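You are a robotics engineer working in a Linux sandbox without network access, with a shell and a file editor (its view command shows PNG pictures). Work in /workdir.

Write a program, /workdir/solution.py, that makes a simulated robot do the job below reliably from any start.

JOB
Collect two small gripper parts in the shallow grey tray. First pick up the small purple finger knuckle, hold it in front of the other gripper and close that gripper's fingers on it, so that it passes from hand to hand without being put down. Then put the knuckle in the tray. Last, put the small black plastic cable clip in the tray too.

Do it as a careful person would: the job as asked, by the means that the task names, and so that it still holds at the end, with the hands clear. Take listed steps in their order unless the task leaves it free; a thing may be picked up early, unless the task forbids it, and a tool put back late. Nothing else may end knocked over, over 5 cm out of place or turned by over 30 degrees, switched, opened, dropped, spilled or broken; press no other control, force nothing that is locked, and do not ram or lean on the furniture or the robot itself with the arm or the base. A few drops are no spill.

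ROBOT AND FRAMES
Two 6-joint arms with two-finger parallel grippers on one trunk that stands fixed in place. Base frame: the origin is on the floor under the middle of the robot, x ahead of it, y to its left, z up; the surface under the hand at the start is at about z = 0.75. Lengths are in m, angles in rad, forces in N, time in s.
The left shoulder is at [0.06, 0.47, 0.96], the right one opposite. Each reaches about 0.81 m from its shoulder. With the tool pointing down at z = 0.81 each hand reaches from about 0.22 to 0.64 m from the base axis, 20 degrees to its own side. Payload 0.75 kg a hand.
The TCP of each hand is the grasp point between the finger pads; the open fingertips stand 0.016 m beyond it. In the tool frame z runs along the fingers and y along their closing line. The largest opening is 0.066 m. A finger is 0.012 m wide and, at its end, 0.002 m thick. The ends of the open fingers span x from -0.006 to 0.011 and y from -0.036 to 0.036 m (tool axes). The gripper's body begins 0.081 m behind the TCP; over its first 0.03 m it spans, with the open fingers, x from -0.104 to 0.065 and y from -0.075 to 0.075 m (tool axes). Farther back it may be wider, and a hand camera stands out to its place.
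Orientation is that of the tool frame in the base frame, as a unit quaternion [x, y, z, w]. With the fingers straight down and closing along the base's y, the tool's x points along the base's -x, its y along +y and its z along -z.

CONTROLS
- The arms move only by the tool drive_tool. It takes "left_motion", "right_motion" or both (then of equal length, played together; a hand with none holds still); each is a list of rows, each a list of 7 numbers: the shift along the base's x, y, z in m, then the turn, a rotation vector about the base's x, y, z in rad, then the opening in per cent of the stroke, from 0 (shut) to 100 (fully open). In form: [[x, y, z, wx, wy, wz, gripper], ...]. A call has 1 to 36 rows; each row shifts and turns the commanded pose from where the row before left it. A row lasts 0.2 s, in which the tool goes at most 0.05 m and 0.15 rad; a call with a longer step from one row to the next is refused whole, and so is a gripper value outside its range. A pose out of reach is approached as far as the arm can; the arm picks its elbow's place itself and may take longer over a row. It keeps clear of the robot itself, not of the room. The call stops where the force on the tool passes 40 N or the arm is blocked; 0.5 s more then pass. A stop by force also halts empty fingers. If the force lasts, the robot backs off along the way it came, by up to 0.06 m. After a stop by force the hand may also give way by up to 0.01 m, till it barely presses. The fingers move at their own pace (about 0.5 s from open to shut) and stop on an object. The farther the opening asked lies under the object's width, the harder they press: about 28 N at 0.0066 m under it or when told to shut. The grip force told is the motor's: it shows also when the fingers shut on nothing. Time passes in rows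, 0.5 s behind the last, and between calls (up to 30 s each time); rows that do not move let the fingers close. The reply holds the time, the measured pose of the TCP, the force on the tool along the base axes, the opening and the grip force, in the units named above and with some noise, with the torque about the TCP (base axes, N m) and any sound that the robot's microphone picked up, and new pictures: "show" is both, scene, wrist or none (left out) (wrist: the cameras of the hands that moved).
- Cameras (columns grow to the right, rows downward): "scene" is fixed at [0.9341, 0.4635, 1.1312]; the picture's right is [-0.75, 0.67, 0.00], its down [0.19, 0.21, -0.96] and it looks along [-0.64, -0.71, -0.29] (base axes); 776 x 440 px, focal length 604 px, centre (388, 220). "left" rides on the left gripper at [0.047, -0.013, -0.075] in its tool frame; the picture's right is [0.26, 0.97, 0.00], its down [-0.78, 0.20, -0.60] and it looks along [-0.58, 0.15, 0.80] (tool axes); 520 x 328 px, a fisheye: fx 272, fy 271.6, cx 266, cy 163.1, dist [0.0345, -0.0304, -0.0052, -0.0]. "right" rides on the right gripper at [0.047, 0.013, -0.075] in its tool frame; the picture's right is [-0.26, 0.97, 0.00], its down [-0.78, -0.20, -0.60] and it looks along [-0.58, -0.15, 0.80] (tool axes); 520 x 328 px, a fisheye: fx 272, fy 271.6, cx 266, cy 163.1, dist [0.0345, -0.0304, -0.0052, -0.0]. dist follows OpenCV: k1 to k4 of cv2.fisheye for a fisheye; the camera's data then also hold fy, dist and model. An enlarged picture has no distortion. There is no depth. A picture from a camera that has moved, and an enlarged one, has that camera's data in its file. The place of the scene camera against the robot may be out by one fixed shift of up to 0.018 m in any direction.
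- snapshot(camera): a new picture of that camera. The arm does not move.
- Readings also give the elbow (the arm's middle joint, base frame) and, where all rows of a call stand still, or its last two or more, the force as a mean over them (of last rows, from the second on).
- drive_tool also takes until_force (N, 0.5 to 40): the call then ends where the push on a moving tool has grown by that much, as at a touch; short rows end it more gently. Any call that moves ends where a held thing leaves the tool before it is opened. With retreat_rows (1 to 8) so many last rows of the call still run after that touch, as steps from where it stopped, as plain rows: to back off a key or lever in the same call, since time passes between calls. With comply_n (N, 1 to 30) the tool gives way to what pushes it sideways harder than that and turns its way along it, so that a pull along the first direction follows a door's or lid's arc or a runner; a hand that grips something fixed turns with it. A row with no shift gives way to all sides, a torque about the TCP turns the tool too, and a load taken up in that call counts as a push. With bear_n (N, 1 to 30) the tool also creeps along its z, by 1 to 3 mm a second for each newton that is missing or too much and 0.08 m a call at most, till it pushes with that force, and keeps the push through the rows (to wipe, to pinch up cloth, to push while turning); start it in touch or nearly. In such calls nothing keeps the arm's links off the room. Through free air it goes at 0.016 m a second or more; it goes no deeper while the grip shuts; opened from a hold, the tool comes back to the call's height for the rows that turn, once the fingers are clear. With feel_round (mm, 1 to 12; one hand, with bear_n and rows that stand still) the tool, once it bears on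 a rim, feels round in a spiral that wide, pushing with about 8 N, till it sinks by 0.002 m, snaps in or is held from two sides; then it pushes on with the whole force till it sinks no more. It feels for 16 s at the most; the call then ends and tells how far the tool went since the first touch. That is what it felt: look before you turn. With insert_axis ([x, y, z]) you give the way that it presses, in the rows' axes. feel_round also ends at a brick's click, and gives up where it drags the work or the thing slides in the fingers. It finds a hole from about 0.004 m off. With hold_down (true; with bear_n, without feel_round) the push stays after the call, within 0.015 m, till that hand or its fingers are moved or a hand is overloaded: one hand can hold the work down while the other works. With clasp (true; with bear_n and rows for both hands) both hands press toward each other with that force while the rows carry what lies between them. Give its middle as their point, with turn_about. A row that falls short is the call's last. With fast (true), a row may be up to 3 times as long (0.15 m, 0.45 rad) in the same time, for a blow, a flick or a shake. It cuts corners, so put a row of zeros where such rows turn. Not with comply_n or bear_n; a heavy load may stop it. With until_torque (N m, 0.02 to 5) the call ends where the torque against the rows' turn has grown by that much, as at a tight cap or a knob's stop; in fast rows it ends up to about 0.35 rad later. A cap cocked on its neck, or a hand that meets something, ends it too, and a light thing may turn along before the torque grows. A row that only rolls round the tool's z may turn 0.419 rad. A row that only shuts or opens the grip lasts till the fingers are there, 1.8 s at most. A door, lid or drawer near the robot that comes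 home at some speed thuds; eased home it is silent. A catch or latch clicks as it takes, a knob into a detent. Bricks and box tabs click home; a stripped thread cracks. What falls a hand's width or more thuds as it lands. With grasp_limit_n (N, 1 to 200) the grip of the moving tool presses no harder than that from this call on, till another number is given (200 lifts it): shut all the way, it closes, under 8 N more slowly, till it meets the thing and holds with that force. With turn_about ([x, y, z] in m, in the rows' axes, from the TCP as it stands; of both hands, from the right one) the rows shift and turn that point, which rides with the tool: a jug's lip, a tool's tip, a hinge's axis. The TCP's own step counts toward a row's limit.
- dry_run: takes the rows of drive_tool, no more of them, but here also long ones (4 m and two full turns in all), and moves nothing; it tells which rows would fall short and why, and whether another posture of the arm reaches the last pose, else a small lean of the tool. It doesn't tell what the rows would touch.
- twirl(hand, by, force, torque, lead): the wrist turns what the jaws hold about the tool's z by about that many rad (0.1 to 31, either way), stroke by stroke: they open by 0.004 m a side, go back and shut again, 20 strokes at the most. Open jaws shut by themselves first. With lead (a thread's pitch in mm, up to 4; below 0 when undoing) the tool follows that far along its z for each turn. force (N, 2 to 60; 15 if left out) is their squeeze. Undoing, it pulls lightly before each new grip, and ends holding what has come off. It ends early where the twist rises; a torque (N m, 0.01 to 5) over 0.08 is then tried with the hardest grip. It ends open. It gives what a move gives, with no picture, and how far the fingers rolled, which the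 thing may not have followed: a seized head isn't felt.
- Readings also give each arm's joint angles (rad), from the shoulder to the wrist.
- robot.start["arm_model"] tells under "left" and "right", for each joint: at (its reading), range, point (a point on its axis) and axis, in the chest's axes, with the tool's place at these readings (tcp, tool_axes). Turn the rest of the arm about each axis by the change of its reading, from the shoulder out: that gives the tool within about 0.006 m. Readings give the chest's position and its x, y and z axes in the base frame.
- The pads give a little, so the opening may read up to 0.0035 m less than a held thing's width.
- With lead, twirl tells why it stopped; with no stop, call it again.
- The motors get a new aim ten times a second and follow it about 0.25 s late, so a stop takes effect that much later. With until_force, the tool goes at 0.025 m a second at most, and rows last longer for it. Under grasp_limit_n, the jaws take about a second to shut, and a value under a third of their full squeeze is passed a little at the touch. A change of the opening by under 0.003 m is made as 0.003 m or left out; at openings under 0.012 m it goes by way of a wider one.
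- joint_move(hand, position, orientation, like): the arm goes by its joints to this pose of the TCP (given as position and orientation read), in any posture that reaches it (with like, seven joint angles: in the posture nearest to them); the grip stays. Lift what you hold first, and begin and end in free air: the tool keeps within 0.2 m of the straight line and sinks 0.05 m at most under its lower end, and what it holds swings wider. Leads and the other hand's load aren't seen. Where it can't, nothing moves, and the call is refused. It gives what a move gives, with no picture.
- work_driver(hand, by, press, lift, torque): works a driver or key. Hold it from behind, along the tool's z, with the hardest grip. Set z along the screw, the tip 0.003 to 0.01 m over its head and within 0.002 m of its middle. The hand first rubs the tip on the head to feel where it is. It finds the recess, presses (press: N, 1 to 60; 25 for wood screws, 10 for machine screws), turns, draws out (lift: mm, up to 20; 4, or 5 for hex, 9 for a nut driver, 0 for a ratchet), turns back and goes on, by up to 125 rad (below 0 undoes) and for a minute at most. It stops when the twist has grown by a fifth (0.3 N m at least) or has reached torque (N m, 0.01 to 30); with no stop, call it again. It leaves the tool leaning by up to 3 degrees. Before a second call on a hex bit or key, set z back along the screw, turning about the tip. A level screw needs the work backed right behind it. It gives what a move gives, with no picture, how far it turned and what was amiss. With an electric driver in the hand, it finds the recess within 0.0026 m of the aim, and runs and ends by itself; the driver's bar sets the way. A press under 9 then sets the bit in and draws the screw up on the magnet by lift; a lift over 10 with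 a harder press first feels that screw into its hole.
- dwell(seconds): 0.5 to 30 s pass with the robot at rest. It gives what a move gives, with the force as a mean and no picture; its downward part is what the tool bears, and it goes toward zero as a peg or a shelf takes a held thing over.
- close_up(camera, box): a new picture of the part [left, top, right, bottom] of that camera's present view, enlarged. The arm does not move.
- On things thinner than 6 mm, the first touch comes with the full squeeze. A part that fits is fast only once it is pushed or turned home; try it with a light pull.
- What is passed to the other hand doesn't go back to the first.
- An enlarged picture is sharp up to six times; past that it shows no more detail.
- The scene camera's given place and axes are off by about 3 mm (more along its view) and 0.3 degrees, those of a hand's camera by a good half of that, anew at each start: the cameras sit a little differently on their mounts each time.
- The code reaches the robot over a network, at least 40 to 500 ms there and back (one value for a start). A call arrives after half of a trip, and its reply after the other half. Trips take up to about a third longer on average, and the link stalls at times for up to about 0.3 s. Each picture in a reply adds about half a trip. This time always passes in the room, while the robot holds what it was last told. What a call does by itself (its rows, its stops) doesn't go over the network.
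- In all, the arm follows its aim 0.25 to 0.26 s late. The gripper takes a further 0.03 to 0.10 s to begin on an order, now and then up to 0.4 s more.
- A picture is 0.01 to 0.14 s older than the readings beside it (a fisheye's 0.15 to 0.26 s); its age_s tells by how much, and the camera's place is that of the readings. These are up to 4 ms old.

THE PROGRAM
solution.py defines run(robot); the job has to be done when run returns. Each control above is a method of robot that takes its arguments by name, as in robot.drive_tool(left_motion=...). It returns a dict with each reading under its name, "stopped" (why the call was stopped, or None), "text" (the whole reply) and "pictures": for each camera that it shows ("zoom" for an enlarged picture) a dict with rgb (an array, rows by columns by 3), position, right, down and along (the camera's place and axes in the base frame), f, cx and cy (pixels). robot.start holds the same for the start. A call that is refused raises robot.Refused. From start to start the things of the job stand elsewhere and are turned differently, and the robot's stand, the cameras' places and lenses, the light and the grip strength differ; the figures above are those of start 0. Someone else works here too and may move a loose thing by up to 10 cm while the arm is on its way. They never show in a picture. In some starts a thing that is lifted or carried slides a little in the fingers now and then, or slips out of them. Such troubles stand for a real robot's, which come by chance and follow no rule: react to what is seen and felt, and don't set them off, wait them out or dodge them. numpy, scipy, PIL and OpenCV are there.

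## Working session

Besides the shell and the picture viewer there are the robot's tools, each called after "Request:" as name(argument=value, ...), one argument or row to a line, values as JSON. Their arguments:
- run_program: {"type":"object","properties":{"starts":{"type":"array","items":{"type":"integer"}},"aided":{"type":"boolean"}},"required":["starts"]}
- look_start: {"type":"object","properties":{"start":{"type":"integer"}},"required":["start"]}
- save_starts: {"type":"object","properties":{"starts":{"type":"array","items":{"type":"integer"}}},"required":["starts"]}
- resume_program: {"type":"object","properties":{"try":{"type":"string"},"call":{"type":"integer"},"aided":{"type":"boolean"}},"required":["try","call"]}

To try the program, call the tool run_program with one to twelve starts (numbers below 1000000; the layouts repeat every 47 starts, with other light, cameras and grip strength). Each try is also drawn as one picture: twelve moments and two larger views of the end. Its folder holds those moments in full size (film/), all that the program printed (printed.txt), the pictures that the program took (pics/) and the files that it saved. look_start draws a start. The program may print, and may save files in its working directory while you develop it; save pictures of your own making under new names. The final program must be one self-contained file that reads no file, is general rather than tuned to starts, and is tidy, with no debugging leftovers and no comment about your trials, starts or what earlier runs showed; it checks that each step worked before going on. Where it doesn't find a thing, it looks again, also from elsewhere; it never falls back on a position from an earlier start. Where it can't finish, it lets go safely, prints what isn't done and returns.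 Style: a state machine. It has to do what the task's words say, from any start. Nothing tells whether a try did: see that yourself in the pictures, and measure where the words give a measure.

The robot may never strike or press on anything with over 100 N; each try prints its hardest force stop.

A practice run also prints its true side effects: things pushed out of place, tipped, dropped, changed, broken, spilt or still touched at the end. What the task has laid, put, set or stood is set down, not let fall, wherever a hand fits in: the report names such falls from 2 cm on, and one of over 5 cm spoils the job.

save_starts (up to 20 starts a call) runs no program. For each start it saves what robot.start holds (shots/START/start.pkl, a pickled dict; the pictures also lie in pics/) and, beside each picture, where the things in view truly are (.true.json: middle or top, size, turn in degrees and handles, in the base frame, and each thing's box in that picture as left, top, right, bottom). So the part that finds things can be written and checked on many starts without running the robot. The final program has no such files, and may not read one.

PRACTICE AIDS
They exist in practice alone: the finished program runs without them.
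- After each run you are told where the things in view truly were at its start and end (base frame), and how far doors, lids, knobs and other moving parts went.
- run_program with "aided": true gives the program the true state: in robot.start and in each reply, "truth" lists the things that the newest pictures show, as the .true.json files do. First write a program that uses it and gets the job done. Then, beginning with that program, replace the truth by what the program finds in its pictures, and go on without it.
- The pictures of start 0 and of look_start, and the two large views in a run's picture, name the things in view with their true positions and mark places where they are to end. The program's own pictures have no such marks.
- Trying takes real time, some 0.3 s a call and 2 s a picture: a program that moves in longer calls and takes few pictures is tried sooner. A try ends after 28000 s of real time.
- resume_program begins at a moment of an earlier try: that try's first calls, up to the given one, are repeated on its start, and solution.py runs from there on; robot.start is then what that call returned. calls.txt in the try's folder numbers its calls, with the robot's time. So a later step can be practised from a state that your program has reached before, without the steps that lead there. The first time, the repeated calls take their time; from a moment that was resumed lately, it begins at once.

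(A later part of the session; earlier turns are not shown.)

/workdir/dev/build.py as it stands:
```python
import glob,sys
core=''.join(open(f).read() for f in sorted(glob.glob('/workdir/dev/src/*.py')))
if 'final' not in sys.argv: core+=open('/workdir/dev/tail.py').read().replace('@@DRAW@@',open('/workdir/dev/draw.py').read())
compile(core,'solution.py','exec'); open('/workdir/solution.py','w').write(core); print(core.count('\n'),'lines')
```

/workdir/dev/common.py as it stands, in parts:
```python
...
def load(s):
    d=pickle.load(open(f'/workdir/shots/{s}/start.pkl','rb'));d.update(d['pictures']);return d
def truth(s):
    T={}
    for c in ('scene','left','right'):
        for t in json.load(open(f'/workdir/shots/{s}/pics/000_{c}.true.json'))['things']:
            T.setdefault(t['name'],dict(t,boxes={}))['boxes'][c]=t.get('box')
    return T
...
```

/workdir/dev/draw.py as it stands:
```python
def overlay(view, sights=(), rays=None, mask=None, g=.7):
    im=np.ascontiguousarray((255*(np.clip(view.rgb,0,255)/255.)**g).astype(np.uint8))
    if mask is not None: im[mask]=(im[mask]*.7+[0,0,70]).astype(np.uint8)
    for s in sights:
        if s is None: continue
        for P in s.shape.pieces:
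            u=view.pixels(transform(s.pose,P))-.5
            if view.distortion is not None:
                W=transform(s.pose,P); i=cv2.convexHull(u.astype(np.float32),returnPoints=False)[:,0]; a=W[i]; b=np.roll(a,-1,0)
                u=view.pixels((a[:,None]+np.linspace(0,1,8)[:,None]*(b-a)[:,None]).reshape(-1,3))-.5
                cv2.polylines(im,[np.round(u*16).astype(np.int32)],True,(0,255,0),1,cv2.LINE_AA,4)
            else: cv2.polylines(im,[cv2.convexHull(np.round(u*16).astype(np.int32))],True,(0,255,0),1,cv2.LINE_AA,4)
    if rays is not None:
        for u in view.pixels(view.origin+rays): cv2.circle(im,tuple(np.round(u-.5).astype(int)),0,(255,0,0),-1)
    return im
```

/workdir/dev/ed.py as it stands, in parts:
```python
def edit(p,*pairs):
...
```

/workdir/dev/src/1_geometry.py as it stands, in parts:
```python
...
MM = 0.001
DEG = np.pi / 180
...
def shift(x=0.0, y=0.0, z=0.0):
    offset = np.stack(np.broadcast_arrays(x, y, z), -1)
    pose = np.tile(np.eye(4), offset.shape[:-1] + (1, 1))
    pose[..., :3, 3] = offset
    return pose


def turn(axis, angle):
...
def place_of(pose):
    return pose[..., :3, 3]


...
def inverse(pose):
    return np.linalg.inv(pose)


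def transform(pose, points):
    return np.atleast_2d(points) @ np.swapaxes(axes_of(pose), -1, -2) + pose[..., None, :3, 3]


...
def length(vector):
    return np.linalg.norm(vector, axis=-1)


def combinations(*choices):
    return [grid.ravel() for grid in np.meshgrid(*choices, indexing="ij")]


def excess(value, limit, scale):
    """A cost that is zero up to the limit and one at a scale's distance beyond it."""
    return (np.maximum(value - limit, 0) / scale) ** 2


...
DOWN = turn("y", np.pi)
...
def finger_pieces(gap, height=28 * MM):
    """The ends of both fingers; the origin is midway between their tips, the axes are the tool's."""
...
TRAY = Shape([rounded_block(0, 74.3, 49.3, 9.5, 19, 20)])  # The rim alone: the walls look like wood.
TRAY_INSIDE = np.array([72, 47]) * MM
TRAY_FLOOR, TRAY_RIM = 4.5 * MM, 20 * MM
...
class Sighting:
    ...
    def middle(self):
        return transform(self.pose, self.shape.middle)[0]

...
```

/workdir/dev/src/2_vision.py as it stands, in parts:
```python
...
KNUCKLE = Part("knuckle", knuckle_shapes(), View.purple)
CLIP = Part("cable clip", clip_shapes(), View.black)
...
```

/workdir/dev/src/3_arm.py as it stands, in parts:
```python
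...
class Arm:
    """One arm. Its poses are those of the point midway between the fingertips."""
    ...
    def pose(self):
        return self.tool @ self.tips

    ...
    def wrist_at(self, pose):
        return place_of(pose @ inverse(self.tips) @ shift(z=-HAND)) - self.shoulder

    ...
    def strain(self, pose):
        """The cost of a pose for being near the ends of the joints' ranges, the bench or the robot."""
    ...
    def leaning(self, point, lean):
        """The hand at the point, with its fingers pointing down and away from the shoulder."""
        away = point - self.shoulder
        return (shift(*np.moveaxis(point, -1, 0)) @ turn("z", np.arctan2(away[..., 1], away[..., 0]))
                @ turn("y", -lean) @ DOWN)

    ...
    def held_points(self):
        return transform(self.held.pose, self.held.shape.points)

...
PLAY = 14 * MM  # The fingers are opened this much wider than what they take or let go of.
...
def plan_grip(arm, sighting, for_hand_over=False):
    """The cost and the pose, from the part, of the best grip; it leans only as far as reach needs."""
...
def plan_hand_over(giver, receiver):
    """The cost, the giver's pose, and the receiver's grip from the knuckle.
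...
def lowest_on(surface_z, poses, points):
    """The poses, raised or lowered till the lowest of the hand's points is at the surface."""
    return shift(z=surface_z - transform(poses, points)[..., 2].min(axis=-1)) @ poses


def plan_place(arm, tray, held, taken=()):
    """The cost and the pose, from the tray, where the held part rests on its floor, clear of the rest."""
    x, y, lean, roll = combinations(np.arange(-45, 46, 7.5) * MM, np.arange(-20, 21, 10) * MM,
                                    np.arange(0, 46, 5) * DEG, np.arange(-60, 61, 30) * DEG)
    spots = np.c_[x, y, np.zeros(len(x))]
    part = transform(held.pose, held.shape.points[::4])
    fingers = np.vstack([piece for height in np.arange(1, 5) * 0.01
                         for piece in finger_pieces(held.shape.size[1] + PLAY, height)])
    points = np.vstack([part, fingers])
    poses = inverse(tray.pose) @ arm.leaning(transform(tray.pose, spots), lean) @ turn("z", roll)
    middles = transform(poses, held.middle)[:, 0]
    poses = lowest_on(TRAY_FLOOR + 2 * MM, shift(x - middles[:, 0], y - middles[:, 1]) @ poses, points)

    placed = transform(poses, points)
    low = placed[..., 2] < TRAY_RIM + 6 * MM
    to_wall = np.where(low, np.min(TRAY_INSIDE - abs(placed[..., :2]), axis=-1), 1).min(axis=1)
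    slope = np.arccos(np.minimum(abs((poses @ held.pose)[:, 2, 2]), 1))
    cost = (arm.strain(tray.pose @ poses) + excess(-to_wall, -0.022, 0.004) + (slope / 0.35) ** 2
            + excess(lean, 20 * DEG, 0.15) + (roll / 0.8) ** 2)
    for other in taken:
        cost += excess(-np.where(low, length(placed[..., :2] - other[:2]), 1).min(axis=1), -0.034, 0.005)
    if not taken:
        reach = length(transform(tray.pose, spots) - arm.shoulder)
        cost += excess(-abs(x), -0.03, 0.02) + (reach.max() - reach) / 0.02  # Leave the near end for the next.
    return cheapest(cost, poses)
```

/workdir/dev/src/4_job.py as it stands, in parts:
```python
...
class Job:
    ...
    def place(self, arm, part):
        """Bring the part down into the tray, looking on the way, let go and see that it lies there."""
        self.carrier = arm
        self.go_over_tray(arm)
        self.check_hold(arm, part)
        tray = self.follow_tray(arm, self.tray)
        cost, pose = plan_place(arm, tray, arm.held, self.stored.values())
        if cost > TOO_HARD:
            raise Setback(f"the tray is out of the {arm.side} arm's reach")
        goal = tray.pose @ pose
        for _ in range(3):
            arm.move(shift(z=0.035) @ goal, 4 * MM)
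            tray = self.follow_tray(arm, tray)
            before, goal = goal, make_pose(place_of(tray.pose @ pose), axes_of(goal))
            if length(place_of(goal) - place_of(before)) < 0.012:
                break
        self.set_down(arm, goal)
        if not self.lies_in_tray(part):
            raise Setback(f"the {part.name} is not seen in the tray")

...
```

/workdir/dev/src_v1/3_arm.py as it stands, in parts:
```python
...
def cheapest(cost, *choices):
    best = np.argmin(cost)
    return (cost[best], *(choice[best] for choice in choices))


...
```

```bash
cd /workdir/dev; cat t7.py; cat lib.py; cat tail.py; ls /workdir/runs | tail -30; ls /workdir/shots | wc -l
```

```text
import time,sys,pickle,glob
from common import load,truth,sheet,gamma
exec(''.join(open(f).read() for f in sorted(glob.glob('src/*.py'))))
np.set_printoptions(precision=2,suppress=True,linewidth=200)
def S(sh,t): return Sighting(sh,shift(*t['centre'][:2],.75)@turn('z',t['yaw']*DEG))
tilt=lambda T:np.degrees(np.arccos(-T[2,2]))
for s in range(47):
    d=load(s);T=truth(s); A={h:Arm(None,h,d) for h in('left','right')}; O=lambda a:A['left' if a.side=='right' else 'right']
    k=S(KNUCKLE.shapes[0],T['small purple finger knuckle']); c=S(CLIP.shapes[0],T['black cable clip']); tr=S(TRAY,T['parts tray'])
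    pc=lambda a,x:plan_place(a,tr,replace(x,pose=inverse(DOWN)))[0]
    g=min(A.values(),key=lambda a:plan_grip(a,k,True)[0]+pc(O(a),k)); r=O(g)
    c1,grip=plan_grip(g,k,True); g.held=replace(k,pose=inverse(grip))
    c2,P,grip2=plan_hand_over(g,r); R=P@g.held.pose@grip2; r.held=replace(k,pose=inverse(grip2))
    c3,pl=plan_place(r,tr,r.held); spot=transform(pl,r.held.middle)[0]; look=r.pointing_at(tr.middle,.1)
    a=min(A.values(),key=lambda a:plan_grip(a,c)[0]+pc(a,c)+2*(a is not r))
    c4,gc=plan_grip(a,c); a.held=replace(c,pose=inverse(gc)); c5,pcl=plan_place(a,tr,a.held,[spot])
    st=lambda a,P:length(a.wrist_at(P))*1000
    if max(c1,c2,c3,c4,c5)>7 or g.side!='left' or a is not r: print(s,g.side[0],a.side[0],'pick %.1f %2.0f %.0f'%(c1,tilt(grip),st(g,k.pose@grip)),'ho %.1f %.0f %.0f'%(c2,st(g,P),st(r,R)),'pl %.1f %2.0f %.0f'%(c3,tilt(pl),st(r,tr.pose@pl)),'look %.0f %.0f'%(tilt(look),st(r,look)),'clip %.1f %2.0f %.0f'%(c4,tilt(gc),st(a,c.pose@gc)),'pl %.1f %2.0f %.0f'%(c5,tilt(pcl),st(a,tr.pose@pcl)),'%.0f'%(1000*length(transform(pcl,a.held.middle)[0]-spot)))
import glob,pickle,sys,re
from common import *
exec(''.join(open(f).read() for f in sorted(glob.glob('/workdir/dev/src/*.py')))); exec(open('/workdir/dev/draw.py').read())
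np.set_printoptions(precision=1,suppress=True,linewidth=200)
PARTS={p.name:p for p in (KNUCKLE,CLIP)}
def getview(r):
    v=View(r[2],r[3]); v.hidden=np.unpackbits(r[4])[:v.red.size].reshape(v.red.shape)>0; return v
def sighting(part,a): return Sighting(min(part.shapes,key=lambda s:length(s.size-a[1])),a[0])
def holds(pattern):
    for f in sorted(glob.glob(f'/workdir/runs/{pattern}/log.txt')):
        L=open(f).read().split('\n'); R=pickle.load(open(f.replace('log.txt','rec.pkl'),'rb'))
        for l,n in zip(L,L[1:]):
            if 'DO check_hold' in l and ' see ' in n: i=int(n.split()[2]); yield f.split('/')[3][9:]+':%d'%i,R[i]
def crop(im,n=250):
    k=n/im.shape[0]; im=cv2.resize(im,None,fx=k,fy=k,interpolation=cv2.INTER_AREA); o=max((im.shape[1]-n)//2,0); return im[:,o:o+n]


# ================================================================== development logging
import pickle, time as _time, traceback
@@DRAW@@
_LOG=open('log.txt','w'); _IMS=[]; _REC=[]; _JOB=[None]
np.set_printoptions(precision=1,suppress=True,linewidth=200)
def _log(*a):
    t=_JOB[0].arms['left'].readings['time_s'] if _JOB[0] else 0
    print('%5.1f'%t,*a,file=_LOG,flush=True)
def _show(view,s,label,mask=None):
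    im=overlay(view,[s],mask=mask); k=260/im.shape[0]; im=cv2.resize(im,None,fx=k,fy=k,interpolation=cv2.INTER_AREA)
    if im.shape[1]>260 and view.focal[0]>1000: o=(im.shape[1]-260)//2; im=im[:,o:o+260]
    im=np.ascontiguousarray(im); cv2.putText(im,'%d %s %s'%(len(_IMS),label,'%.2f'%s.match if s else 'NONE'),(3,13),0,.42,(0,255,255),1); _IMS.append(im)
def _desc(s):
    if not s: return 'NONE'
    return 'm%.2f %s tilt %.0f yaw %.0f sh%.0f'%(s.match,s.middle*1000,np.degrees(np.arccos(np.clip(s.pose[2,2],-1,1))),np.degrees(np.arctan2(s.pose[1,0],s.pose[0,0])),s.shape.size[1]*1000)
def _wrap_vis(owner,name,vi):
    f=getattr(owner,name) if owner else globals()[name]
    def g(*a,**k):
        t0=_time.process_time(); s=f(*a,**k); view=a[vi]
        _log('  see',len(_IMS),name,a[0].name if owner else '',_desc(s),'(%.1fs)'%(_time.process_time()-t0)); _show(view,s,name[:9])
        _REC.append((name,a[0].name if owner else None,view.src,view.gain,np.packbits(view.hidden),[(x.pose,[round(v,4) for v in x.shape.size]) if isinstance(x,Sighting) else x for x in a[vi+1:]],s and s.pose))
        return s
    if owner: setattr(owner,name,g)
    else: globals()[name]=g
_vi=View.__init__
def _vinit(self,picture,gain): _vi(self,picture,gain); self.src=picture; self.gain=gain
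View.__init__=_vinit
_wrap_vis(Part,'recognise',1); _wrap_vis(Part,'follow',1); _wrap_vis(None,'recognise_tray',0); _wrap_vis(None,'find_fingers',0)
def _wrap_arm(name):
    f=getattr(Arm,name)
    def g(self,goal,*a,**k):
        n=self.calls=0
        try: f(self,goal,*a,**k)
        finally:
            if name=='grip': _log(' ',self.side,'grip %.0f -> %.1f'%(goal*1000,self.width*1000))
            else: _log(' ',self.side,name,place_of(goal)*1000,'tilt %.0f'%np.degrees(np.arccos(-goal[2,2])),'err',(place_of(self.pose)-place_of(goal))*1000,'%.1fdeg'%np.degrees(length(turn_between(goal,self.pose))),'n',self.calls,'F',np.array(self.readings[self.side+'_ft_force']))
    setattr(Arm,name,g)
for _n in('move','travel','grip'): _wrap_arm(_n)
_play=Arm.play
def _p(self,steps):
    self.calls=getattr(self,'calls',0)+1
    try: _play(self,steps)
    except Setback:
        _log('  STOP',self.readings['stopped'],'|',self.readings['text'][:300].replace('\n',' ')); raise
    finally:
        for l in self.readings['text'].split('\n'):
            if 'sound' in l or 'heard' in l: _log('  SOUND',l)
Arm.play=_p
_JD=[]; _follow=Arm.follow
def _f(self,path,pace):
    try: _follow(self,path,pace)
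    finally: _JD.append((self.side,path,pace,self.joints_at(self.pose),place_of(self.pose),self.readings[self.side+'_ft_force'],self.readings['stopped']))
Arm.follow=_f
def _wrap_state(name):
    f=getattr(Job,name)
    def g(self,*a,**k):
        _log('STATE' if not a else ' DO',name,*[getattr(x,'side',getattr(x,'name','')) for x in a])
        try: r=f(self,*a,**k)
        except Exception as e: _log('!!',name,e); raise
        if name in('check_hold','take') and a[0].held: _log('   held',a[0].held.middle*1000,'x',a[0].held.pose[:3,0]*100,r)
        if name=='lies_in_tray': _log('   ',r,{k:v*1000 for k,v in self.stored.items()})
        if name=='survey': _log('   tips',[place_of(a.tips)*1000 for a in self.arms.values()])
        return r
    setattr(Job,name,g)
for _n in [s.value for s in State if s is not State.DONE]+['check_hold','take','lies_in_tray','put_back']: _wrap_state(_n)
def run(robot):
    job=_JOB[0]=Job(robot)
    try: job.run()
    except Exception: traceback.print_exc(); print(traceback.format_exc()[-600:])
    finally:
        rows=[[]]
        for im in _IMS:
            if sum(i.shape[1] for i in rows[-1])+im.shape[1]>1820: rows.append([])
            rows[-1].append(im)
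        rows=[np.hstack(r+[np.zeros((260,1820-sum(i.shape[1] for i in r),3),np.uint8)]) for r in rows if r]
        for i in range(0,len(rows),5): cv2.imwrite('sheet%d.jpg'%(i//5),np.vstack(rows[i:i+5])[...,::-1])
        pickle.dump(_REC,open('rec.pkl','wb')); pickle.dump(_JD,open('joints.pkl','wb'))
004_start1
005_start1
005_start2
006_start31
006_start6
007_start0
008_start11
008_start12
008_start13
008_start22
008_start3
008_start9
009_start11
009_start51
009_start65
009_start66
009_start73
009_start77
009_start89
009_start90
010_start58
010_start61
010_start62
010_start63
010_start64
010_start67
010_start68
60
```

```bash
cd /workdir/dev; cat > t12.py <<'EOF'
import time,sys,pickle,glob
from common import load,truth,sheet,gamma
exec(''.join(open(f).read() for f in sorted(glob.glob('src/*.py'))))
np.set_printoptions(precision=0,suppress=True,linewidth=200)
def S(sh,t): return Sighting(sh,shift(*t['centre'][:2],.75)@turn('z',t['yaw']*DEG))
tilt=lambda T:np.degrees(np.arccos(-T[2,2]))
def wall(pl,held):
    P=transform(pl,np.vstack([transform(held.pose,held.shape.points)]+finger_pieces(held.shape.size[1]+PLAY,0.02))); return 1000*np.min(TRAY_INSIDE-abs(P[:,:2]))
for s in range(47):
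    d=load(s);T=truth(s); A={h:Arm(None,h,d) for h in('left','right')}; O=lambda a:A['left' if a.side=='right' else 'right']
    k=S(KNUCKLE.shapes[0],T['small purple finger knuckle']); c=S(CLIP.shapes[0],T['black cable clip']); tr=S(TRAY,T['parts tray'])
    pc=lambda a,x:plan_place(a,tr,replace(x,pose=inverse(DOWN)))[0]
    g=min(A.values(),key=lambda a:plan_grip(a,k,True)[0]+pc(O(a),k)); r=O(g)
    c1,grip=plan_grip(g,k,True); g.held=replace(k,pose=inverse(grip))
    c2,P,grip2=plan_hand_over(g,r); R=P@g.held.pose@grip2; r.held=replace(k,pose=inverse(grip2))
    c3,pl=plan_place(r,tr,r.held); spot=transform(pl,r.held.middle)[0]; w1=wall(pl,r.held); kp=transform(pl,r.held_points())
    a=min(A.values(),key=lambda a:plan_grip(a,c)[0]+pc(a,c)+2*(a is not r))
    c4,gc=plan_grip(a,c); a.held=replace(c,pose=inverse(gc)); c5,pcl=plan_place(a,tr,a.held,[spot])
    st=lambda a,P:length(a.wrist_at(P))*1000
    sp2=transform(pcl,a.held.middle)[0]
    cp=transform(pcl,np.vstack([a.held_points()]+finger_pieces(0.026,0.012)))
    gap=length(cp[:,None,:2]-kp[None,::3,:2]).min()*1000
    if max(c3,c5)>float(sys.argv[1]) or gap<float(sys.argv[2]): print('%2d'%s,g.side[0],a.side[0],'tray',tr.middle[:2]*1000,'K %.1f tilt %2.0f st %.0f wall %.0f'%(c3,tilt(pl),st(r,tr.pose@pl),w1),spot[:2]*1000,'| C %.1f tilt %2.0f st %.0f wall %.0f'%(c5,tilt(pcl),st(a,tr.pose@pcl),wall(pcl,a.held)),sp2[:2]*1000,'dist %.0f gap %.0f'%(1000*length(sp2-spot),gap))
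EOF
python t12.py 5 15
```

```text
 0 l r tray [603. -77.] K 4.0 tilt 25 st 568 wall 19 [-15.  10.] | C 9.2 tilt 35 st 578 wall 19 [30. 10.] dist 45 gap 15
 1 l r tray [ 622. -107.] K 3.8 tilt 25 st 563 wall 18 [-15.  10.] | C 9.9 tilt 35 st 578 wall 16 [30. 10.] dist 45 gap 17
10 l r tray [577. -47.] K 3.7 tilt 25 st 565 wall 21 [-15.  10.] | C 8.5 tilt 35 st 574 wall 21 [30. 10.] dist 45 gap 14
11 l r tray [654. -97.] K 5.4 tilt 30 st 565 wall 19 [23.  0.] | C 16.4 tilt 40 st 578 wall 21 [-7.  0.] dist 31 gap 5
13 l r tray [ 647. -128.] K 4.4 tilt 30 st 564 wall 22 [-15. -10.] | C 9.5 tilt 35 st 571 wall 7 [30. 20.] dist 54 gap 22
14 l r tray [620. -49.] K 5.6 tilt 35 st 571 wall 19 [-22.   0.] | C 7.0 tilt 35 st 566 wall 12 [ 30. -20.] dist 56 gap 26
19 l r tray [621. -40.] K 8.2 tilt 35 st 575 wall 21 [-15.  10.] | C 20.4 tilt 45 st 580 wall 9 [ 38. -10.] dist 56 gap 23
21 l r tray [591. -62.] K 3.7 tilt 30 st 559 wall 22 [15. 10.] | C 5.6 tilt 30 st 569 wall 17 [-30. -10.] dist 49 gap 22
23 l r tray [ 623. -108.] K 3.7 tilt 30 st 557 wall 22 [15. 10.] | C 5.6 tilt 30 st 569 wall 16 [-30. -10.] dist 49 gap 22
26 l r tray [600. -35.] K 6.1 tilt 30 st 557 wall 18 [22.  0.] | C 12.2 tilt 40 st 577 wall 21 [-15.   0.] dist 38 gap 13
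39 l r tray [631. -97.] K 4.7 tilt 30 st 559 wall 19 [15. 10.] | C 12.0 tilt 20 st 571 wall 7 [ 45. -10.] dist 36 gap 6
41 l r tray [584. -37.] K 4.3 tilt 30 st 565 wall 21 [15. 10.] | C 8.1 tilt 35 st 573 wall 13 [-38. -10.] dist 56 gap 26
42 r r tray [558.  -4.] K 5.1 tilt 30 st 569 wall 20 [-15. -10.] | C 12.3 tilt 40 st 580 wall 22 [38. 10.] dist 56 gap 31
46 l r tray [547.   1.] K 3.8 tilt 30 st 567 wall 22 [ 15. -10.] | C 8.1 tilt 30 st 573 wall 9 [-30.  10.] dist 50 gap 22
```

```bash
cd /workdir/dev; cp -r src src_v2; python - <<'EOF'
from ed import edit
edit('src/3_arm.py',
(("def plan_place(arm, tray, held, taken=()):","    spots = np.c_[x, y, np.zeros(len(x))]\n"),
'''def plan_place(arm, tray, held, taken=()):
    """The cost and the pose, from the tray, where the held part rests on its floor, clear of the rest."""
    grid = np.c_[(*combinations(np.arange(-48, 49, 8) * MM, np.arange(-24, 25, 8) * MM, [0]),)]
    spot, lean, roll = combinations(np.arange(len(grid)), np.arange(0, 46, 5) * DEG, np.arange(-60, 61, 30) * DEG)
    spots = grid[spot]
'''))
EOF
cat ed.py; sed -n '/def plan_place/,$p' src/3_arm.py
```

```text
def edit(p,*pairs):
    s=open(p).read()
    for a,b in pairs:
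        if isinstance(a,tuple):
            i=s.index(a[0]); j=s.index(a[1],i); s=s[:i]+b+s[j:]
        else:
            assert s.count(a)==1,(p,a,s.count(a)); s=s.replace(a,b)
    open(p,'w').write(s)
def plan_place(arm, tray, held, taken=()):
    """The cost and the pose, from the tray, where the held part rests on its floor, clear of the rest."""
    grid = np.c_[(*combinations(np.arange(-48, 49, 8) * MM, np.arange(-24, 25, 8) * MM, [0]),)]
    spot, lean, roll = combinations(np.arange(len(grid)), np.arange(0, 46, 5) * DEG, np.arange(-60, 61, 30) * DEG)
    spots = grid[spot]
    spots = np.c_[x, y, np.zeros(len(x))]
    part = transform(held.pose, held.shape.points[::4])
    fingers = np.vstack([piece for height in np.arange(1, 5) * 0.01
                         for piece in finger_pieces(held.shape.size[1] + PLAY, height)])
    points = np.vstack([part, fingers])
    poses = inverse(tray.pose) @ arm.leaning(transform(tray.pose, spots), lean) @ turn("z", roll)
    middles = transform(poses, held.middle)[:, 0]
    poses = lowest_on(TRAY_FLOOR + 2 * MM, shift(x - middles[:, 0], y - middles[:, 1]) @ poses, points)

    placed = transform(poses, points)
    low = placed[..., 2] < TRAY_RIM + 6 * MM
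    to_wall = np.where(low, np.min(TRAY_INSIDE - abs(placed[..., :2]), axis=-1), 1).min(axis=1)
    slope = np.arccos(np.minimum(abs((poses @ held.pose)[:, 2, 2]), 1))
    cost = (arm.strain(tray.pose @ poses) + excess(-to_wall, -0.022, 0.004) + (slope / 0.35) ** 2
            + excess(lean, 20 * DEG, 0.15) + (roll / 0.8) ** 2)
    for other in taken:
        cost += excess(-np.where(low, length(placed[..., :2] - other[:2]), 1).min(axis=1), -0.034, 0.005)
    if not taken:
        reach = length(transform(tray.pose, spots) - arm.shoulder)
        cost += excess(-abs(x), -0.03, 0.02) + (reach.max() - reach) / 0.02  # Leave the near end for the next.
    return cheapest(cost, poses)
```

```bash
cd /workdir/dev; python - <<'EOF'
s=open('src/3_arm.py').read()
i=s.index('def plan_place')
s=s[:i]+'''def plan_place(arm, tray, held, taken=()):
    """The cost and the pose, from the tray, where the held part rests on its floor, clear of the rest."""
    spots = np.c_[(*combinations(np.arange(-48, 49, 8) * MM, np.arange(-24, 25, 8) * MM, [0]),)]
    spot, lean, roll = combinations(np.arange(len(spots)), np.arange(0, 46, 5) * DEG, np.arange(-60, 61, 30) * DEG)
    fingers = [piece for height in np.arange(1, 5) * 0.01 for piece in finger_pieces(held.shape.size[1] + PLAY, height)]
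    points = np.vstack([transform(held.pose, held.shape.points[::4]), *fingers])
    poses = inverse(tray.pose) @ arm.leaning(transform(tray.pose, spots[spot]), lean) @ turn("z", roll)
    poses = shift(*(spots[spot] - transform(poses, held.middle)[:, 0]).T) @ poses
    poses = lowest_on(TRAY_FLOOR + 3 * MM, poses, points)

    placed = transform(poses, points)
    low = placed[..., 2] < TRAY_RIM + 6 * MM
    to_wall = np.where(low, np.min(TRAY_INSIDE - abs(placed[..., :2]), axis=-1), 1).min(axis=1)
    slope = np.arccos(np.minimum(abs((poses @ held.pose)[:, 2, 2]), 1))
    cost = (arm.strain(tray.pose @ poses) + excess(-to_wall, -0.022, 0.004) + (slope / 0.35) ** 2
            + excess(lean, 20 * DEG, 0.15) + (roll / 0.8) ** 2)
    for other in taken:
        to_other = np.where(low, length(placed[..., :2] - other[:2]), 1).min(axis=1)
        cost += excess(-to_other, -0.034, 0.003)
    if not taken:  # Leave an easy spot for the next part.
        crowding = excess(-length(spots[:, None] - spots), -0.056, 0.004)
        cost += 1.5 * np.min(crowding + cost.reshape(len(spots), -1).min(axis=1), axis=1)[spot]
    return cheapest(cost, poses)
'''
open('src/3_arm.py','w').write(s)
EOF
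time python t12.py 0 15
```

```text
 0 l r tray [603. -77.] K 6.1 tilt 35 st 567 wall 20 [24.  8.] | C 1.9 tilt 25 st 560 wall 16 [-24.   0.] dist 49 gap 20
 1 l r tray [ 622. -107.] K 5.6 tilt 35 st 572 wall 20 [32.  8.] | C 1.7 tilt 20 st 567 wall 13 [-32.   0.] dist 65 gap 35
 2 l r tray [ 611. -116.] K 4.2 tilt 30 st 568 wall 20 [24.  8.] | C 1.6 tilt 20 st 560 wall 17 [-24.   0.] dist 49 gap 20
 3 l r tray [550. -28.] K 3.7 tilt 30 st 563 wall 19 [32.  0.] | C 1.8 tilt 20 st 568 wall 21 [-24.   8.] dist 57 gap 29
 4 l r tray [ 586. -235.] K 0.6 tilt 20 st 517 wall 18 [-32.  -8.] | C 0.0 tilt  0 st 560 wall 19 [24.  8.] dist 58 gap 26
 5 l r tray [541. -77.] K 0.8 tilt 25 st 558 wall 18 [32.  8.] | C 0.0 tilt 15 st 544 wall 20 [-32.   0.] dist 64 gap 34
 6 l r tray [527. -34.] K 0.8 tilt 20 st 565 wall 16 [-32.   0.] | C 1.0 tilt 20 st 554 wall 18 [24.  8.] dist 57 gap 26
 7 l r tray [ 511. -200.] K 0.7 tilt 20 st 452 wall 17 [-32.   0.] | C 0.0 tilt  0 st 513 wall 22 [24. -8.] dist 57 gap 26
 8 l r tray [ 526. -149.] K 0.6 tilt 20 st 494 wall 16 [32.  0.] | C 0.1 tilt  0 st 552 wall 22 [-24.   8.] dist 57 gap 25
 9 r l tray [546.  91.] K 0.8 tilt 25 st 552 wall 19 [32.  8.] | C 0.6 tilt 10 st 558 wall 18 [-24.   0.] dist 57 gap 27
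10 l r tray [577. -47.] K 6.4 tilt 35 st 564 wall 13 [32.  0.] | C 2.0 tilt 25 st 557 wall 17 [-32.   8.] dist 65 gap 40
11 l r tray [654. -97.] K 16.6 tilt 45 st 577 wall 17 [-32.   0.] | C 3.6 tilt 30 st 561 wall 17 [40.  0.] dist 72 gap 42
12 l r tray [ 559. -262.] K 0.8 tilt 20 st 438 wall 21 [24.  0.] | C 0.1 tilt  5 st 553 wall 22 [-24.   0.] dist 48 gap 19
13 l r tray [ 647. -128.] K 9.3 tilt 35 st 570 wall 16 [24.  0.] | C 2.3 tilt 25 st 567 wall 14 [-32.   8.] dist 57 gap 26
14 l r tray [620. -49.] K 12.7 tilt 35 st 572 wall 15 [32.  0.] | C 6.6 tilt 35 st 568 wall 17 [-16. -16.] dist 51 gap 20
15 l r tray [ 528. -184.] K 0.8 tilt 20 st 476 wall 16 [-32.   0.] | C 0.0 tilt  0 st 537 wall 22 [24. -8.] dist 57 gap 27
16 l r tray [571. -60.] K 3.2 tilt 30 st 574 wall 17 [-32.   8.] | C 1.0 tilt 20 st 558 wall 21 [32.  0.] dist 65 gap 35
17 l r tray [606. -57.] K 9.2 tilt 35 st 570 wall 21 [-24.   8.] | C 4.5 tilt 30 st 563 wall 14 [24. -8.] dist 51 gap 21
18 l r tray [ 505. -165.] K 0.7 tilt 20 st 489 wall 15 [-32.   0.] | C 0.6 tilt  0 st 524 wall 19 [24.  0.] dist 56 gap 24
19 l r tray [621. -40.] K 21.8 tilt 40 st 584 wall 15 [24.  0.] | C 7.2 tilt 30 st 581 wall 16 [-32.   8.] dist 57 gap 34
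20 l r tray [ 564. -149.] K 0.6 tilt 20 st 549 wall 18 [-32.   0.] | C 0.1 tilt  5 st 555 wall 21 [32.  0.] dist 64 gap 34
21 l r tray [591. -62.] K 5.6 tilt 35 st 565 wall 20 [-32.   8.] | C 2.3 tilt 25 st 568 wall 18 [24.  0.] dist 57 gap 27
22 l r tray [ 577. -120.] K 0.9 tilt 20 st 549 wall 15 [32.  0.] | C 0.9 tilt 15 st 567 wall 23 [-24.   8.] dist 57 gap 28
23 l r tray [ 623. -108.] K 5.4 tilt 30 st 572 wall 19 [-32.   0.] | C 2.3 tilt 25 st 567 wall 18 [24.  0.] dist 56 gap 29
24 l r tray [512. -40.] K 1.5 tilt 25 st 558 wall 19 [-32.   0.] | C 0.3 tilt 10 st 562 wall 21 [32.  0.] dist 64 gap 34
25 l r tray [ 620. -203.] K 1.1 tilt 20 st 565 wall 20 [32. -8.] | C 0.5 tilt 10 st 566 wall 15 [-32.   8.] dist 66 gap 29
26 l r tray [600. -35.] K 14.1 tilt 40 st 582 wall 19 [-32.   0.] | C 2.7 tilt 25 st 571 wall 17 [40.  0.] dist 72 gap 42
27 l r tray [ 508. -176.] K 0.6 tilt 20 st 488 wall 17 [-32.   8.] | C 0.1 tilt  0 st 520 wall 20 [16.  0.] dist 49 gap 19
28 l r tray [ 512. -286.] K 1.0 tilt 15 st 410 wall 15 [-24.  -8.] | C 0.0 tilt  0 st 516 wall 18 [24.  0.] dist 49 gap 20
29 l r tray [ 539. -159.] K 0.6 tilt 20 st 467 wall 22 [-24.   0.] | C 0.4 tilt 10 st 565 wall 23 [24.  0.] dist 48 gap 19
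30 l r tray [ 603. -129.] K 1.3 tilt 25 st 567 wall 22 [24.  0.] | C 0.3 tilt 15 st 561 wall 23 [-32.   0.] dist 56 gap 26
31 l r tray [513. -59.] K 0.7 tilt 20 st 564 wall 18 [32.  8.] | C 0.2 tilt  5 st 564 wall 16 [-32.   0.] dist 64 gap 35
32 l r tray [ 510. -179.] K 0.9 tilt 20 st 446 wall 13 [-24.  -8.] | C 0.0 tilt  0 st 557 wall 17 [32.  0.] dist 57 gap 23
33 l r tray [ 540. -106.] K 0.9 tilt 20 st 511 wall 13 [-24.  -8.] | C 1.0 tilt 20 st 560 wall 17 [32.  0.] dist 57 gap 24
34 r l tray [511.  75.] K 1.9 tilt 15 st 508 wall 14 [-32.   0.] | C 0.9 tilt 15 st 567 wall 21 [16.  0.] dist 48 gap 19
35 l r tray [ 613. -108.] K 4.1 tilt 30 st 572 wall 21 [-32.  -8.] | C 1.9 tilt 25 st 559 wall 18 [24.  0.] dist 57 gap 27
36 l r tray [ 604. -177.] K 1.0 tilt 25 st 552 wall 20 [-32.  -8.] | C 0.6 tilt 10 st 559 wall 18 [24.  0.] dist 57 gap 27
37 l r tray [560. -98.] K 0.9 tilt 25 st 560 wall 18 [32.  8.] | C 0.4 tilt 10 st 565 wall 20 [-32.   0.] dist 64 gap 33
38 l r tray [ 543. -205.] K 0.9 tilt 15 st 485 wall 16 [24. -8.] | C 0.1 tilt  5 st 549 wall 16 [-32.   0.] dist 57 gap 25
39 l r tray [631. -97.] K 9.4 tilt 40 st 570 wall 20 [-32.   8.] | C 2.6 tilt 25 st 562 wall 19 [40.  0.] dist 72 gap 43
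40 l r tray [559. -88.] K 1.6 tilt 25 st 564 wall 19 [40.  8.] | C 0.6 tilt 15 st 553 wall 16 [-32.  -8.] dist 74 gap 38
41 l r tray [584. -37.] K 9.2 tilt 35 st 571 wall 16 [-32.   0.] | C 3.2 tilt 25 st 568 wall 18 [24. -8.] dist 57 gap 28
42 r r tray [558.  -4.] K 11.0 tilt 40 st 568 wall 13 [32.  0.] | C 3.3 tilt 25 st 574 wall 17 [-24.   0.] dist 56 gap 32
43 l r tray [ 636. -183.] K 2.5 tilt 30 st 563 wall 19 [-32.   0.] | C 5.1 tilt 15 st 556 wall 15 [32. -8.] dist 65 gap 37
44 l r tray [ 532. -156.] K 0.6 tilt 20 st 463 wall 16 [24.  0.] | C 0.0 tilt 10 st 560 wall 20 [-24.   0.] dist 48 gap 19
45 l r tray [ 546. -148.] K 0.9 tilt 15 st 523 wall 18 [-24.  -8.] | C 0.4 tilt  5 st 565 wall 16 [24. 16.] dist 54 gap 25
46 l r tray [547.   1.] K 7.4 tilt 35 st 568 wall 20 [-32.  -8.] | C 4.3 tilt 25 st 571 wall 13 [24.  8.] dist 58 gap 28
real	0m28.016s
user	0m25.872s
sys	0m2.161s
```

```bash
cd /workdir/dev; python - <<'EOF'
from ed import edit
edit('src/3_arm.py',
("np.arange(len(spots)), np.arange(0, 46, 5) * DEG,","np.arange(len(spots)), np.arange(0, 56, 5) * DEG,"),
(("    if not taken:  # Leave an easy","    return cheapest(cost, poses)\n"),
'''    crowding = excess(-length(spots[:, None] - spots), -0.052, 0.004)
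    for_next = np.min(crowding + cost.reshape(len(spots), -1).min(axis=1), axis=1)[spot]
'''),
("    for_next = np.min(crowding + cost.reshape(len(spots), -1).min(axis=1), axis=1)[spot]\n    return cheapest(cost, poses)\n",
"    for_next = np.min(crowding + cost.reshape(len(spots), -1).min(axis=1), axis=1)[spot]\n    return cheapest(cost if taken else cost + 1.2 * for_next, cost, poses)[1:]\n"),
('''    """The cost and the pose, from the tray, where the held part rests on its floor, clear of the rest."""
''','''    """The cost and the pose, from the tray, where the held part rests on its floor.

    It keeps clear of the spots taken; the first part leaves an easy spot for the next.
    """
'''))
edit('src/4_job.py',("            if length(place_of(goal) - place_of(before)) < 0.012:","            if length((place_of(goal) - place_of(before))[:2]) < 6 * MM:"))
EOF
time python t12.py 3 15; python build.py
```

```text
 0 l r tray [603. -77.] K 3.7 tilt 35 st 567 wall 20 [24.  8.] | C 1.9 tilt 25 st 560 wall 16 [-24.   0.] dist 49 gap 20
 1 l r tray [ 622. -107.] K 4.3 tilt 35 st 572 wall 20 [32.  8.] | C 1.7 tilt 20 st 567 wall 13 [-32.   0.] dist 65 gap 35
10 l r tray [577. -47.] K 4.5 tilt 35 st 564 wall 13 [32.  0.] | C 2.0 tilt 25 st 557 wall 17 [-32.   8.] dist 65 gap 40
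11 l r tray [654. -97.] K 9.8 tilt 40 st 581 wall 19 [-24.   0.] | C 3.6 tilt 30 st 561 wall 17 [40.  0.] dist 64 gap 34
13 l r tray [ 647. -128.] K 4.8 tilt 35 st 570 wall 16 [24.  0.] | C 2.3 tilt 25 st 567 wall 14 [-32.   8.] dist 57 gap 26
14 l r tray [620. -49.] K 4.9 tilt 35 st 572 wall 18 [24.  0.] | C 6.6 tilt 35 st 569 wall 17 [-24. -16.] dist 51 gap 20
17 l r tray [606. -57.] K 3.8 tilt 35 st 570 wall 21 [-24.   8.] | C 4.5 tilt 30 st 563 wall 14 [24. -8.] dist 51 gap 21
19 l r tray [621. -40.] K 9.6 tilt 40 st 578 wall 15 [16.  0.] | C 7.2 tilt 30 st 581 wall 16 [-32.   8.] dist 49 gap 27
21 l r tray [591. -62.] K 3.4 tilt 35 st 565 wall 20 [-32.   8.] | C 2.3 tilt 25 st 568 wall 18 [24.  0.] dist 57 gap 27
23 l r tray [ 623. -108.] K 3.3 tilt 30 st 572 wall 19 [-32.   0.] | C 2.3 tilt 25 st 567 wall 18 [24.  0.] dist 56 gap 29
26 l r tray [600. -35.] K 7.9 tilt 40 st 575 wall 16 [-24.   8.] | C 2.7 tilt 25 st 571 wall 17 [40.  0.] dist 65 gap 34
39 l r tray [631. -97.] K 5.4 tilt 35 st 577 wall 20 [-24.   8.] | C 2.6 tilt 25 st 562 wall 19 [40.  0.] dist 65 gap 35
41 l r tray [584. -37.] K 4.4 tilt 35 st 566 wall 16 [-24.   0.] | C 3.2 tilt 25 st 568 wall 18 [24. -8.] dist 49 gap 20
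42 r r tray [558.  -4.] K 6.1 tilt 35 st 576 wall 14 [24. -0.] | C 3.3 tilt 25 st 574 wall 17 [-24.   0.] dist 48 gap 24
43 l r tray [ 636. -183.] K 2.1 tilt 30 st 563 wall 19 [-32.   0.] | C 5.1 tilt 15 st 556 wall 15 [32. -8.] dist 65 gap 37
46 l r tray [547.   1.] K 3.8 tilt 35 st 568 wall 20 [-32.  -8.] | C 4.3 tilt 25 st 571 wall 13 [24.  8.] dist 58 gap 28
1278 lines
real	0m32.015s
user	0m29.090s
sys	0m2.720s
```

Request:
run_program(
  starts=[95,96,99,100,101,102,104,117,118,119,121,122],
)

```text
start 95: the program ran to its end; ended at 149 s after 97 calls; force stops 0; side effects: none; picture: runs/011_start95/film.png
truly, at the start (base frame, m): small purple finger knuckle middle [0.407, 0.164, 0.756], turned -144.0 degrees; parts tray middle [0.622, -0.107, 0.76], turned 6.0 degrees; black cable clip middle [0.305, -0.097, 0.755], turned 172.0 degrees; large stepper motor shaft middle [0.296, -0.283, 0.809], turned to 0.0 degrees (shut 0.0, open 360.0); brown prototype board middle [0.35, -0.212, 0.752], turned 59.0 degrees; large stepper motor middle [0.295, -0.279, 0.775], turned 110.0 degrees; yellow motor strap middle [0.348, -0.288, 0.752], turned 63.0 degrees; press lever middle [0.616, 0.38, 1.031], turned to -0.0 degrees (shut 0.0, open 125.0); boom signal wire middle [0.535, -0.483, 0.98]; boom servo wire middle [0.547, -0.488, 0.966]; camera head middle [0.643, -0.414, 1.034], turned to 0.0 degrees (shut 0.0, open 40.0); lens focus ring middle [0.672, -0.377, 1.041], turned to 0.0 degrees (shut 0.0, open 120.0); press ram middle [0.69, 0.34, 0.903], slid to 0.0 (shut 0.0, open 0.034); boom video cable middle [0.581, -0.494, 0.98]; camera head lead middle [0.626, -0.462, 1.01]
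truly, at the end (base frame, m): small purple finger knuckle middle [0.657, -0.097, 0.76], turned -131.0 degrees; parts tray middle [0.622, -0.107, 0.76], turned 6.0 degrees; black cable clip middle [0.588, -0.107, 0.759], turned -179.0 degrees; large stepper motor shaft middle [0.296, -0.283, 0.809], turned to 0.0 degrees (shut 0.0, open 360.0); large stepper motor middle [0.295, -0.279, 0.775], turned 110.0 degrees; yellow motor strap middle [0.348, -0.288, 0.752], turned 63.0 degrees; brown prototype board middle [0.35, -0.212, 0.752], turned 59.0 degrees; boom signal wire middle [0.535, -0.483, 0.98]; boom servo wire middle [0.547, -0.488, 0.966]; boom forearm middle [0.517, -0.558, 1.056], turned to 0.0 degrees (shut 0.0, open 25.0); boom video cable middle [0.581, -0.494, 0.98]; press lever middle [0.616, 0.38, 1.031], turned to -0.0 degrees (shut 0.0, open 125.0); boom upper link middle [0.512, -0.589, 0.987], turned to -0.0 degrees (shut 0.0, open 20.0); boom turntable middle [0.557, -0.499, 0.852], turned to -0.0 degrees (shut 0.0, open 20.0); camera head lead middle [0.626, -0.462, 1.01]; camera head middle [0.643, -0.414, 1.034], turned to 0.0 degrees (shut 0.0, open 40.0)
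truly, parts that move: large stepper motor shaft turns from 0 (shut) to 360 (open) degrees: 0 at the start, 0 to 0 on the way, 0 at the end; press lever turns from 0 (shut) to 125 (open) degrees: -0 at the start, -0 to -0 on the way, -0 at the end; camera head turns from 0 (shut) to 40 (open) degrees: 0 at the start, 0 to 0 on the way, 0 at the end; lens focus ring turns from 0 (shut) to 120 (open) degrees: 0 at the start, 0 to 0 on the way, 0 at the end; press ram slides from 0 (shut) to 34 (open) mm: 0 at the start, 0 to 0 on the way, 0 at the end; boom forearm turns from 0 (shut) to 25 (open) degrees: 0 at the start, 0 to 0 on the way, 0 at the end; boom upper link turns from 0 (shut) to 20 (open) degrees: -0 at the start, -0 to -0 on the way, -0 at the end; boom turntable turns from 0 (shut) to 20 (open) degrees: -0 at the start, -0 to -0 on the way, -0 at the end
place_knuckle: the tray is not where it was seen
Done: the knuckle has passed from hand to hand, and it and the clip lie in the tray.

start 96: the program ran to its end; ended at 178 s after 98 calls; force stops 0; side effects: none; picture: runs/011_start96/film.png
truly, at the start (base frame, m): small purple finger knuckle middle [0.275, 0.135, 0.756], turned 97.0 degrees; parts tray middle [0.611, -0.116, 0.76], turned 5.0 degrees; black cable clip middle [0.36, 0.028, 0.755], turned 126.0 degrees; large stepper motor shaft middle [0.296, -0.233, 0.809], turned to 0.0 degrees (shut 0.0, open 360.0); brown prototype board middle [0.35, -0.161, 0.752], turned 59.0 degrees; large stepper motor middle [0.295, -0.229, 0.775], turned 110.0 degrees; yellow motor strap middle [0.348, -0.237, 0.752], turned 63.0 degrees; boom signal wire middle [0.535, -0.433, 0.98]; camera head middle [0.643, -0.364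, 1.034], turned to 0.0 degrees (shut 0.0, open 40.0); boom servo wire middle [0.547, -0.438, 0.966]; lens focus ring middle [0.672, -0.327, 1.041], turned to 0.0 degrees (shut 0.0, open 120.0); press lever middle [0.616, 0.43, 1.031], turned to -0.0 degrees (shut 0.0, open 125.0); boom video cable middle [0.581, -0.444, 0.98]; camera head lead middle [0.626, -0.412, 1.01]; boom forearm middle [0.517, -0.508, 1.056], turned to 0.0 degrees (shut 0.0, open 25.0); boom turntable middle [0.557, -0.449, 0.852], turned to -0.0 degrees (shut 0.0, open 20.0)
truly, at the end (base frame, m): small purple finger knuckle middle [0.636, -0.104, 0.76], turned -148.0 degrees; parts tray middle [0.611, -0.116, 0.76], turned 5.0 degrees; black cable clip middle [0.597, -0.119, 0.759], turned -109.0 degrees; large stepper motor shaft middle [0.296, -0.233, 0.809], turned to 0.0 degrees (shut 0.0, open 360.0); large stepper motor middle [0.295, -0.229, 0.775], turned 110.0 degrees; boom signal wire middle [0.535, -0.433, 0.98]; boom servo wire middle [0.547, -0.438, 0.966]; yellow motor strap middle [0.348, -0.237, 0.752], turned 63.0 degrees; boom forearm middle [0.517, -0.508, 1.056], turned to 0.0 degrees (shut 0.0, open 25.0); boom upper link middle [0.512, -0.539, 0.987], turned to -0.0 degrees (shut 0.0, open 20.0); boom video cable middle [0.581, -0.444, 0.98]; brown prototype board middle [0.35, -0.161, 0.752], turned 59.0 degrees; boom turntable middle [0.557, -0.449, 0.852], turned to -0.0 degrees (shut 0.0, open 20.0); camera head lead middle [0.626, -0.412, 1.01]; press lever middle [0.616, 0.43, 1.031], turned to -0.0 degrees (shut 0.0, open 125.0); camera head middle [0.643, -0.364, 1.034], turned to 0.0 degrees (shut 0.0, open 40.0)
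truly, parts that move: large stepper motor shaft turns from 0 (shut) to 360 (open) degrees: 0 at the start, 0 to 0 on the way, 0 at the end; camera head turns from 0 (shut) to 40 (open) degrees: 0 at the start, 0 to 0 on the way, 0 at the end; lens focus ring turns from 0 (shut) to 120 (open) degrees: 0 at the start, 0 to 0 on the way, 0 at the end; press lever turns from 0 (shut) to 125 (open) degrees: -0 at the start, -0 to -0 on the way, -0 at the end; boom forearm turns from 0 (shut) to 25 (open) degrees: 0 at the start, 0 to 0 on the way, 0 at the end; boom turntable turns from 0 (shut) to 20 (open) degrees: -0 at the start, -0 to -0 on the way, -0 at the end; boom upper link turns from 0 (shut) to 20 (open) degrees: -0 at the start, -0 to -0 on the way, -0 at the end; press ram slides from 0 (shut) to 34 (open) mm: 0 at the start, 0 to 0 on the way, 0 at the end
pick_clip: the cable clip is no longer where it was
Done: the knuckle has passed from hand to hand, and it and the clip lie in the tray.

start 99: the program ran to its end; ended at 175 s after 98 calls; force stops 0; side effects: none; picture: runs/011_start99/film.png
truly, at the start (base frame, m): small purple finger knuckle middle [0.527, 0.081, 0.756], turned 71.0 degrees; parts tray middle [0.541, -0.077, 0.76], turned 14.0 degrees; black cable clip middle [0.419, 0.013, 0.755], turned -8.0 degrees; large stepper motor shaft middle [0.296, -0.233, 0.809], turned to 0.0 degrees (shut 0.0, open 360.0); brown prototype board middle [0.35, -0.162, 0.752], turned 59.0 degrees; large stepper motor middle [0.295, -0.229, 0.775], turned 110.0 degrees; yellow motor strap middle [0.348, -0.238, 0.752], turned 63.0 degrees; boom signal wire middle [0.535, -0.433, 0.98]; boom servo wire middle [0.547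, -0.438, 0.966]; camera head middle [0.643, -0.364, 1.034], turned to 0.0 degrees (shut 0.0, open 40.0); press lever middle [0.616, 0.43, 1.031], turned to -0.0 degrees (shut 0.0, open 125.0); boom turntable middle [0.557, -0.449, 0.852], turned to -0.0 degrees (shut 0.0, open 20.0); boom forearm middle [0.517, -0.508, 1.056], turned to 0.0 degrees (shut 0.0, open 25.0)
truly, at the end (base frame, m): small purple finger knuckle middle [0.57, -0.064, 0.76], turned 28.0 degrees; parts tray middle [0.542, -0.076, 0.76], turned 14.0 degrees; black cable clip middle [0.515, -0.074, 0.759], turned -140.0 degrees; large stepper motor shaft middle [0.296, -0.233, 0.809], turned to 0.0 degrees (shut 0.0, open 360.0); large stepper motor middle [0.295, -0.229, 0.775], turned 110.0 degrees; boom signal wire middle [0.535, -0.433, 0.98]; yellow motor strap middle [0.348, -0.238, 0.752], turned 63.0 degrees; boom servo wire middle [0.547, -0.438, 0.966]; boom forearm middle [0.517, -0.508, 1.056], turned to 0.0 degrees (shut 0.0, open 25.0); boom upper link middle [0.512, -0.539, 0.987], turned to -0.0 degrees (shut 0.0, open 20.0); brown prototype board middle [0.35, -0.162, 0.752], turned 59.0 degrees; boom video cable middle [0.581, -0.444, 0.98]; boom turntable middle [0.557, -0.449, 0.852], turned to -0.0 degrees (shut 0.0, open 20.0); press lever middle [0.616, 0.43, 1.031], turned to -0.0 degrees (shut 0.0, open 125.0); camera head middle [0.643, -0.364, 1.034], turned to 0.0 degrees (shut 0.0, open 40.0); black base cable middle [0.548, -0.535, 0.781]
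truly, parts that move: large stepper motor shaft turns from 0 (shut) to 360 (open) degrees: 0 at the start, 0 to 0 on the way, 0 at the end; camera head turns from 0 (shut) to 40 (open) degrees: 0 at the start, 0 to 0 on the way, 0 at the end; press lever turns from 0 (shut) to 125 (open) degrees: -0 at the start, -0 to -0 on the way, -0 at the end; boom turntable turns from 0 (shut) to 20 (open) degrees: -0 at the start, -0 to -0 on the way, -0 at the end; boom forearm turns from 0 (shut) to 25 (open) degrees: 0 at the start, 0 to 0 on the way, 0 at the end; boom upper link turns from 0 (shut) to 20 (open) degrees: -0 at the start, -0 to -0 on the way, -0 at the end; press ram slides from 0 (shut) to 34 (open) mm: 0 at the start, 0 to 0 on the way, 0 at the end
place_clip: the part has slipped from the right hand
Done: the knuckle has passed from hand to hand, and it and the clip lie in the tray.

start 100: the program ran to its end; ended at 154 s after 81 calls; force stops 0; side effects: none; picture: runs/011_start100/film.png
truly, at the start (base frame, m): small purple finger knuckle middle [0.34, 0.075, 0.756], turned 174.0 degrees; parts tray middle [0.527, -0.034, 0.76], turned 143.0 degrees; black cable clip middle [0.307, -0.057, 0.755], turned 120.0 degrees; large stepper motor shaft middle [0.296, -0.233, 0.809], turned to 0.0 degrees (shut 0.0, open 360.0); brown prototype board middle [0.35, -0.162, 0.752], turned 59.0 degrees; large stepper motor middle [0.295, -0.229, 0.775], turned 110.0 degrees; yellow motor strap middle [0.348, -0.238, 0.752], turned 63.0 degrees; boom signal wire middle [0.535, -0.433, 0.98]; boom servo wire middle [0.547, -0.438, 0.966]; camera head middle [0.643, -0.364, 1.034], turned to 0.0 degrees (shut 0.0, open 40.0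); lens focus ring middle [0.672, -0.327, 1.041], turned to 0.0 degrees (shut 0.0, open 120.0); boom video cable middle [0.581, -0.444, 0.98]; press lever middle [0.616, 0.43, 1.031], turned to -0.0 degrees (shut 0.0, open 125.0); camera head lead middle [0.626, -0.412, 1.01]; boom turntable middle [0.557, -0.449, 0.852], turned to -0.0 degrees (shut 0.0, open 20.0); boom forearm middle [0.517, -0.508, 1.056], turned to 0.0 degrees (shut 0.0, open 25.0)
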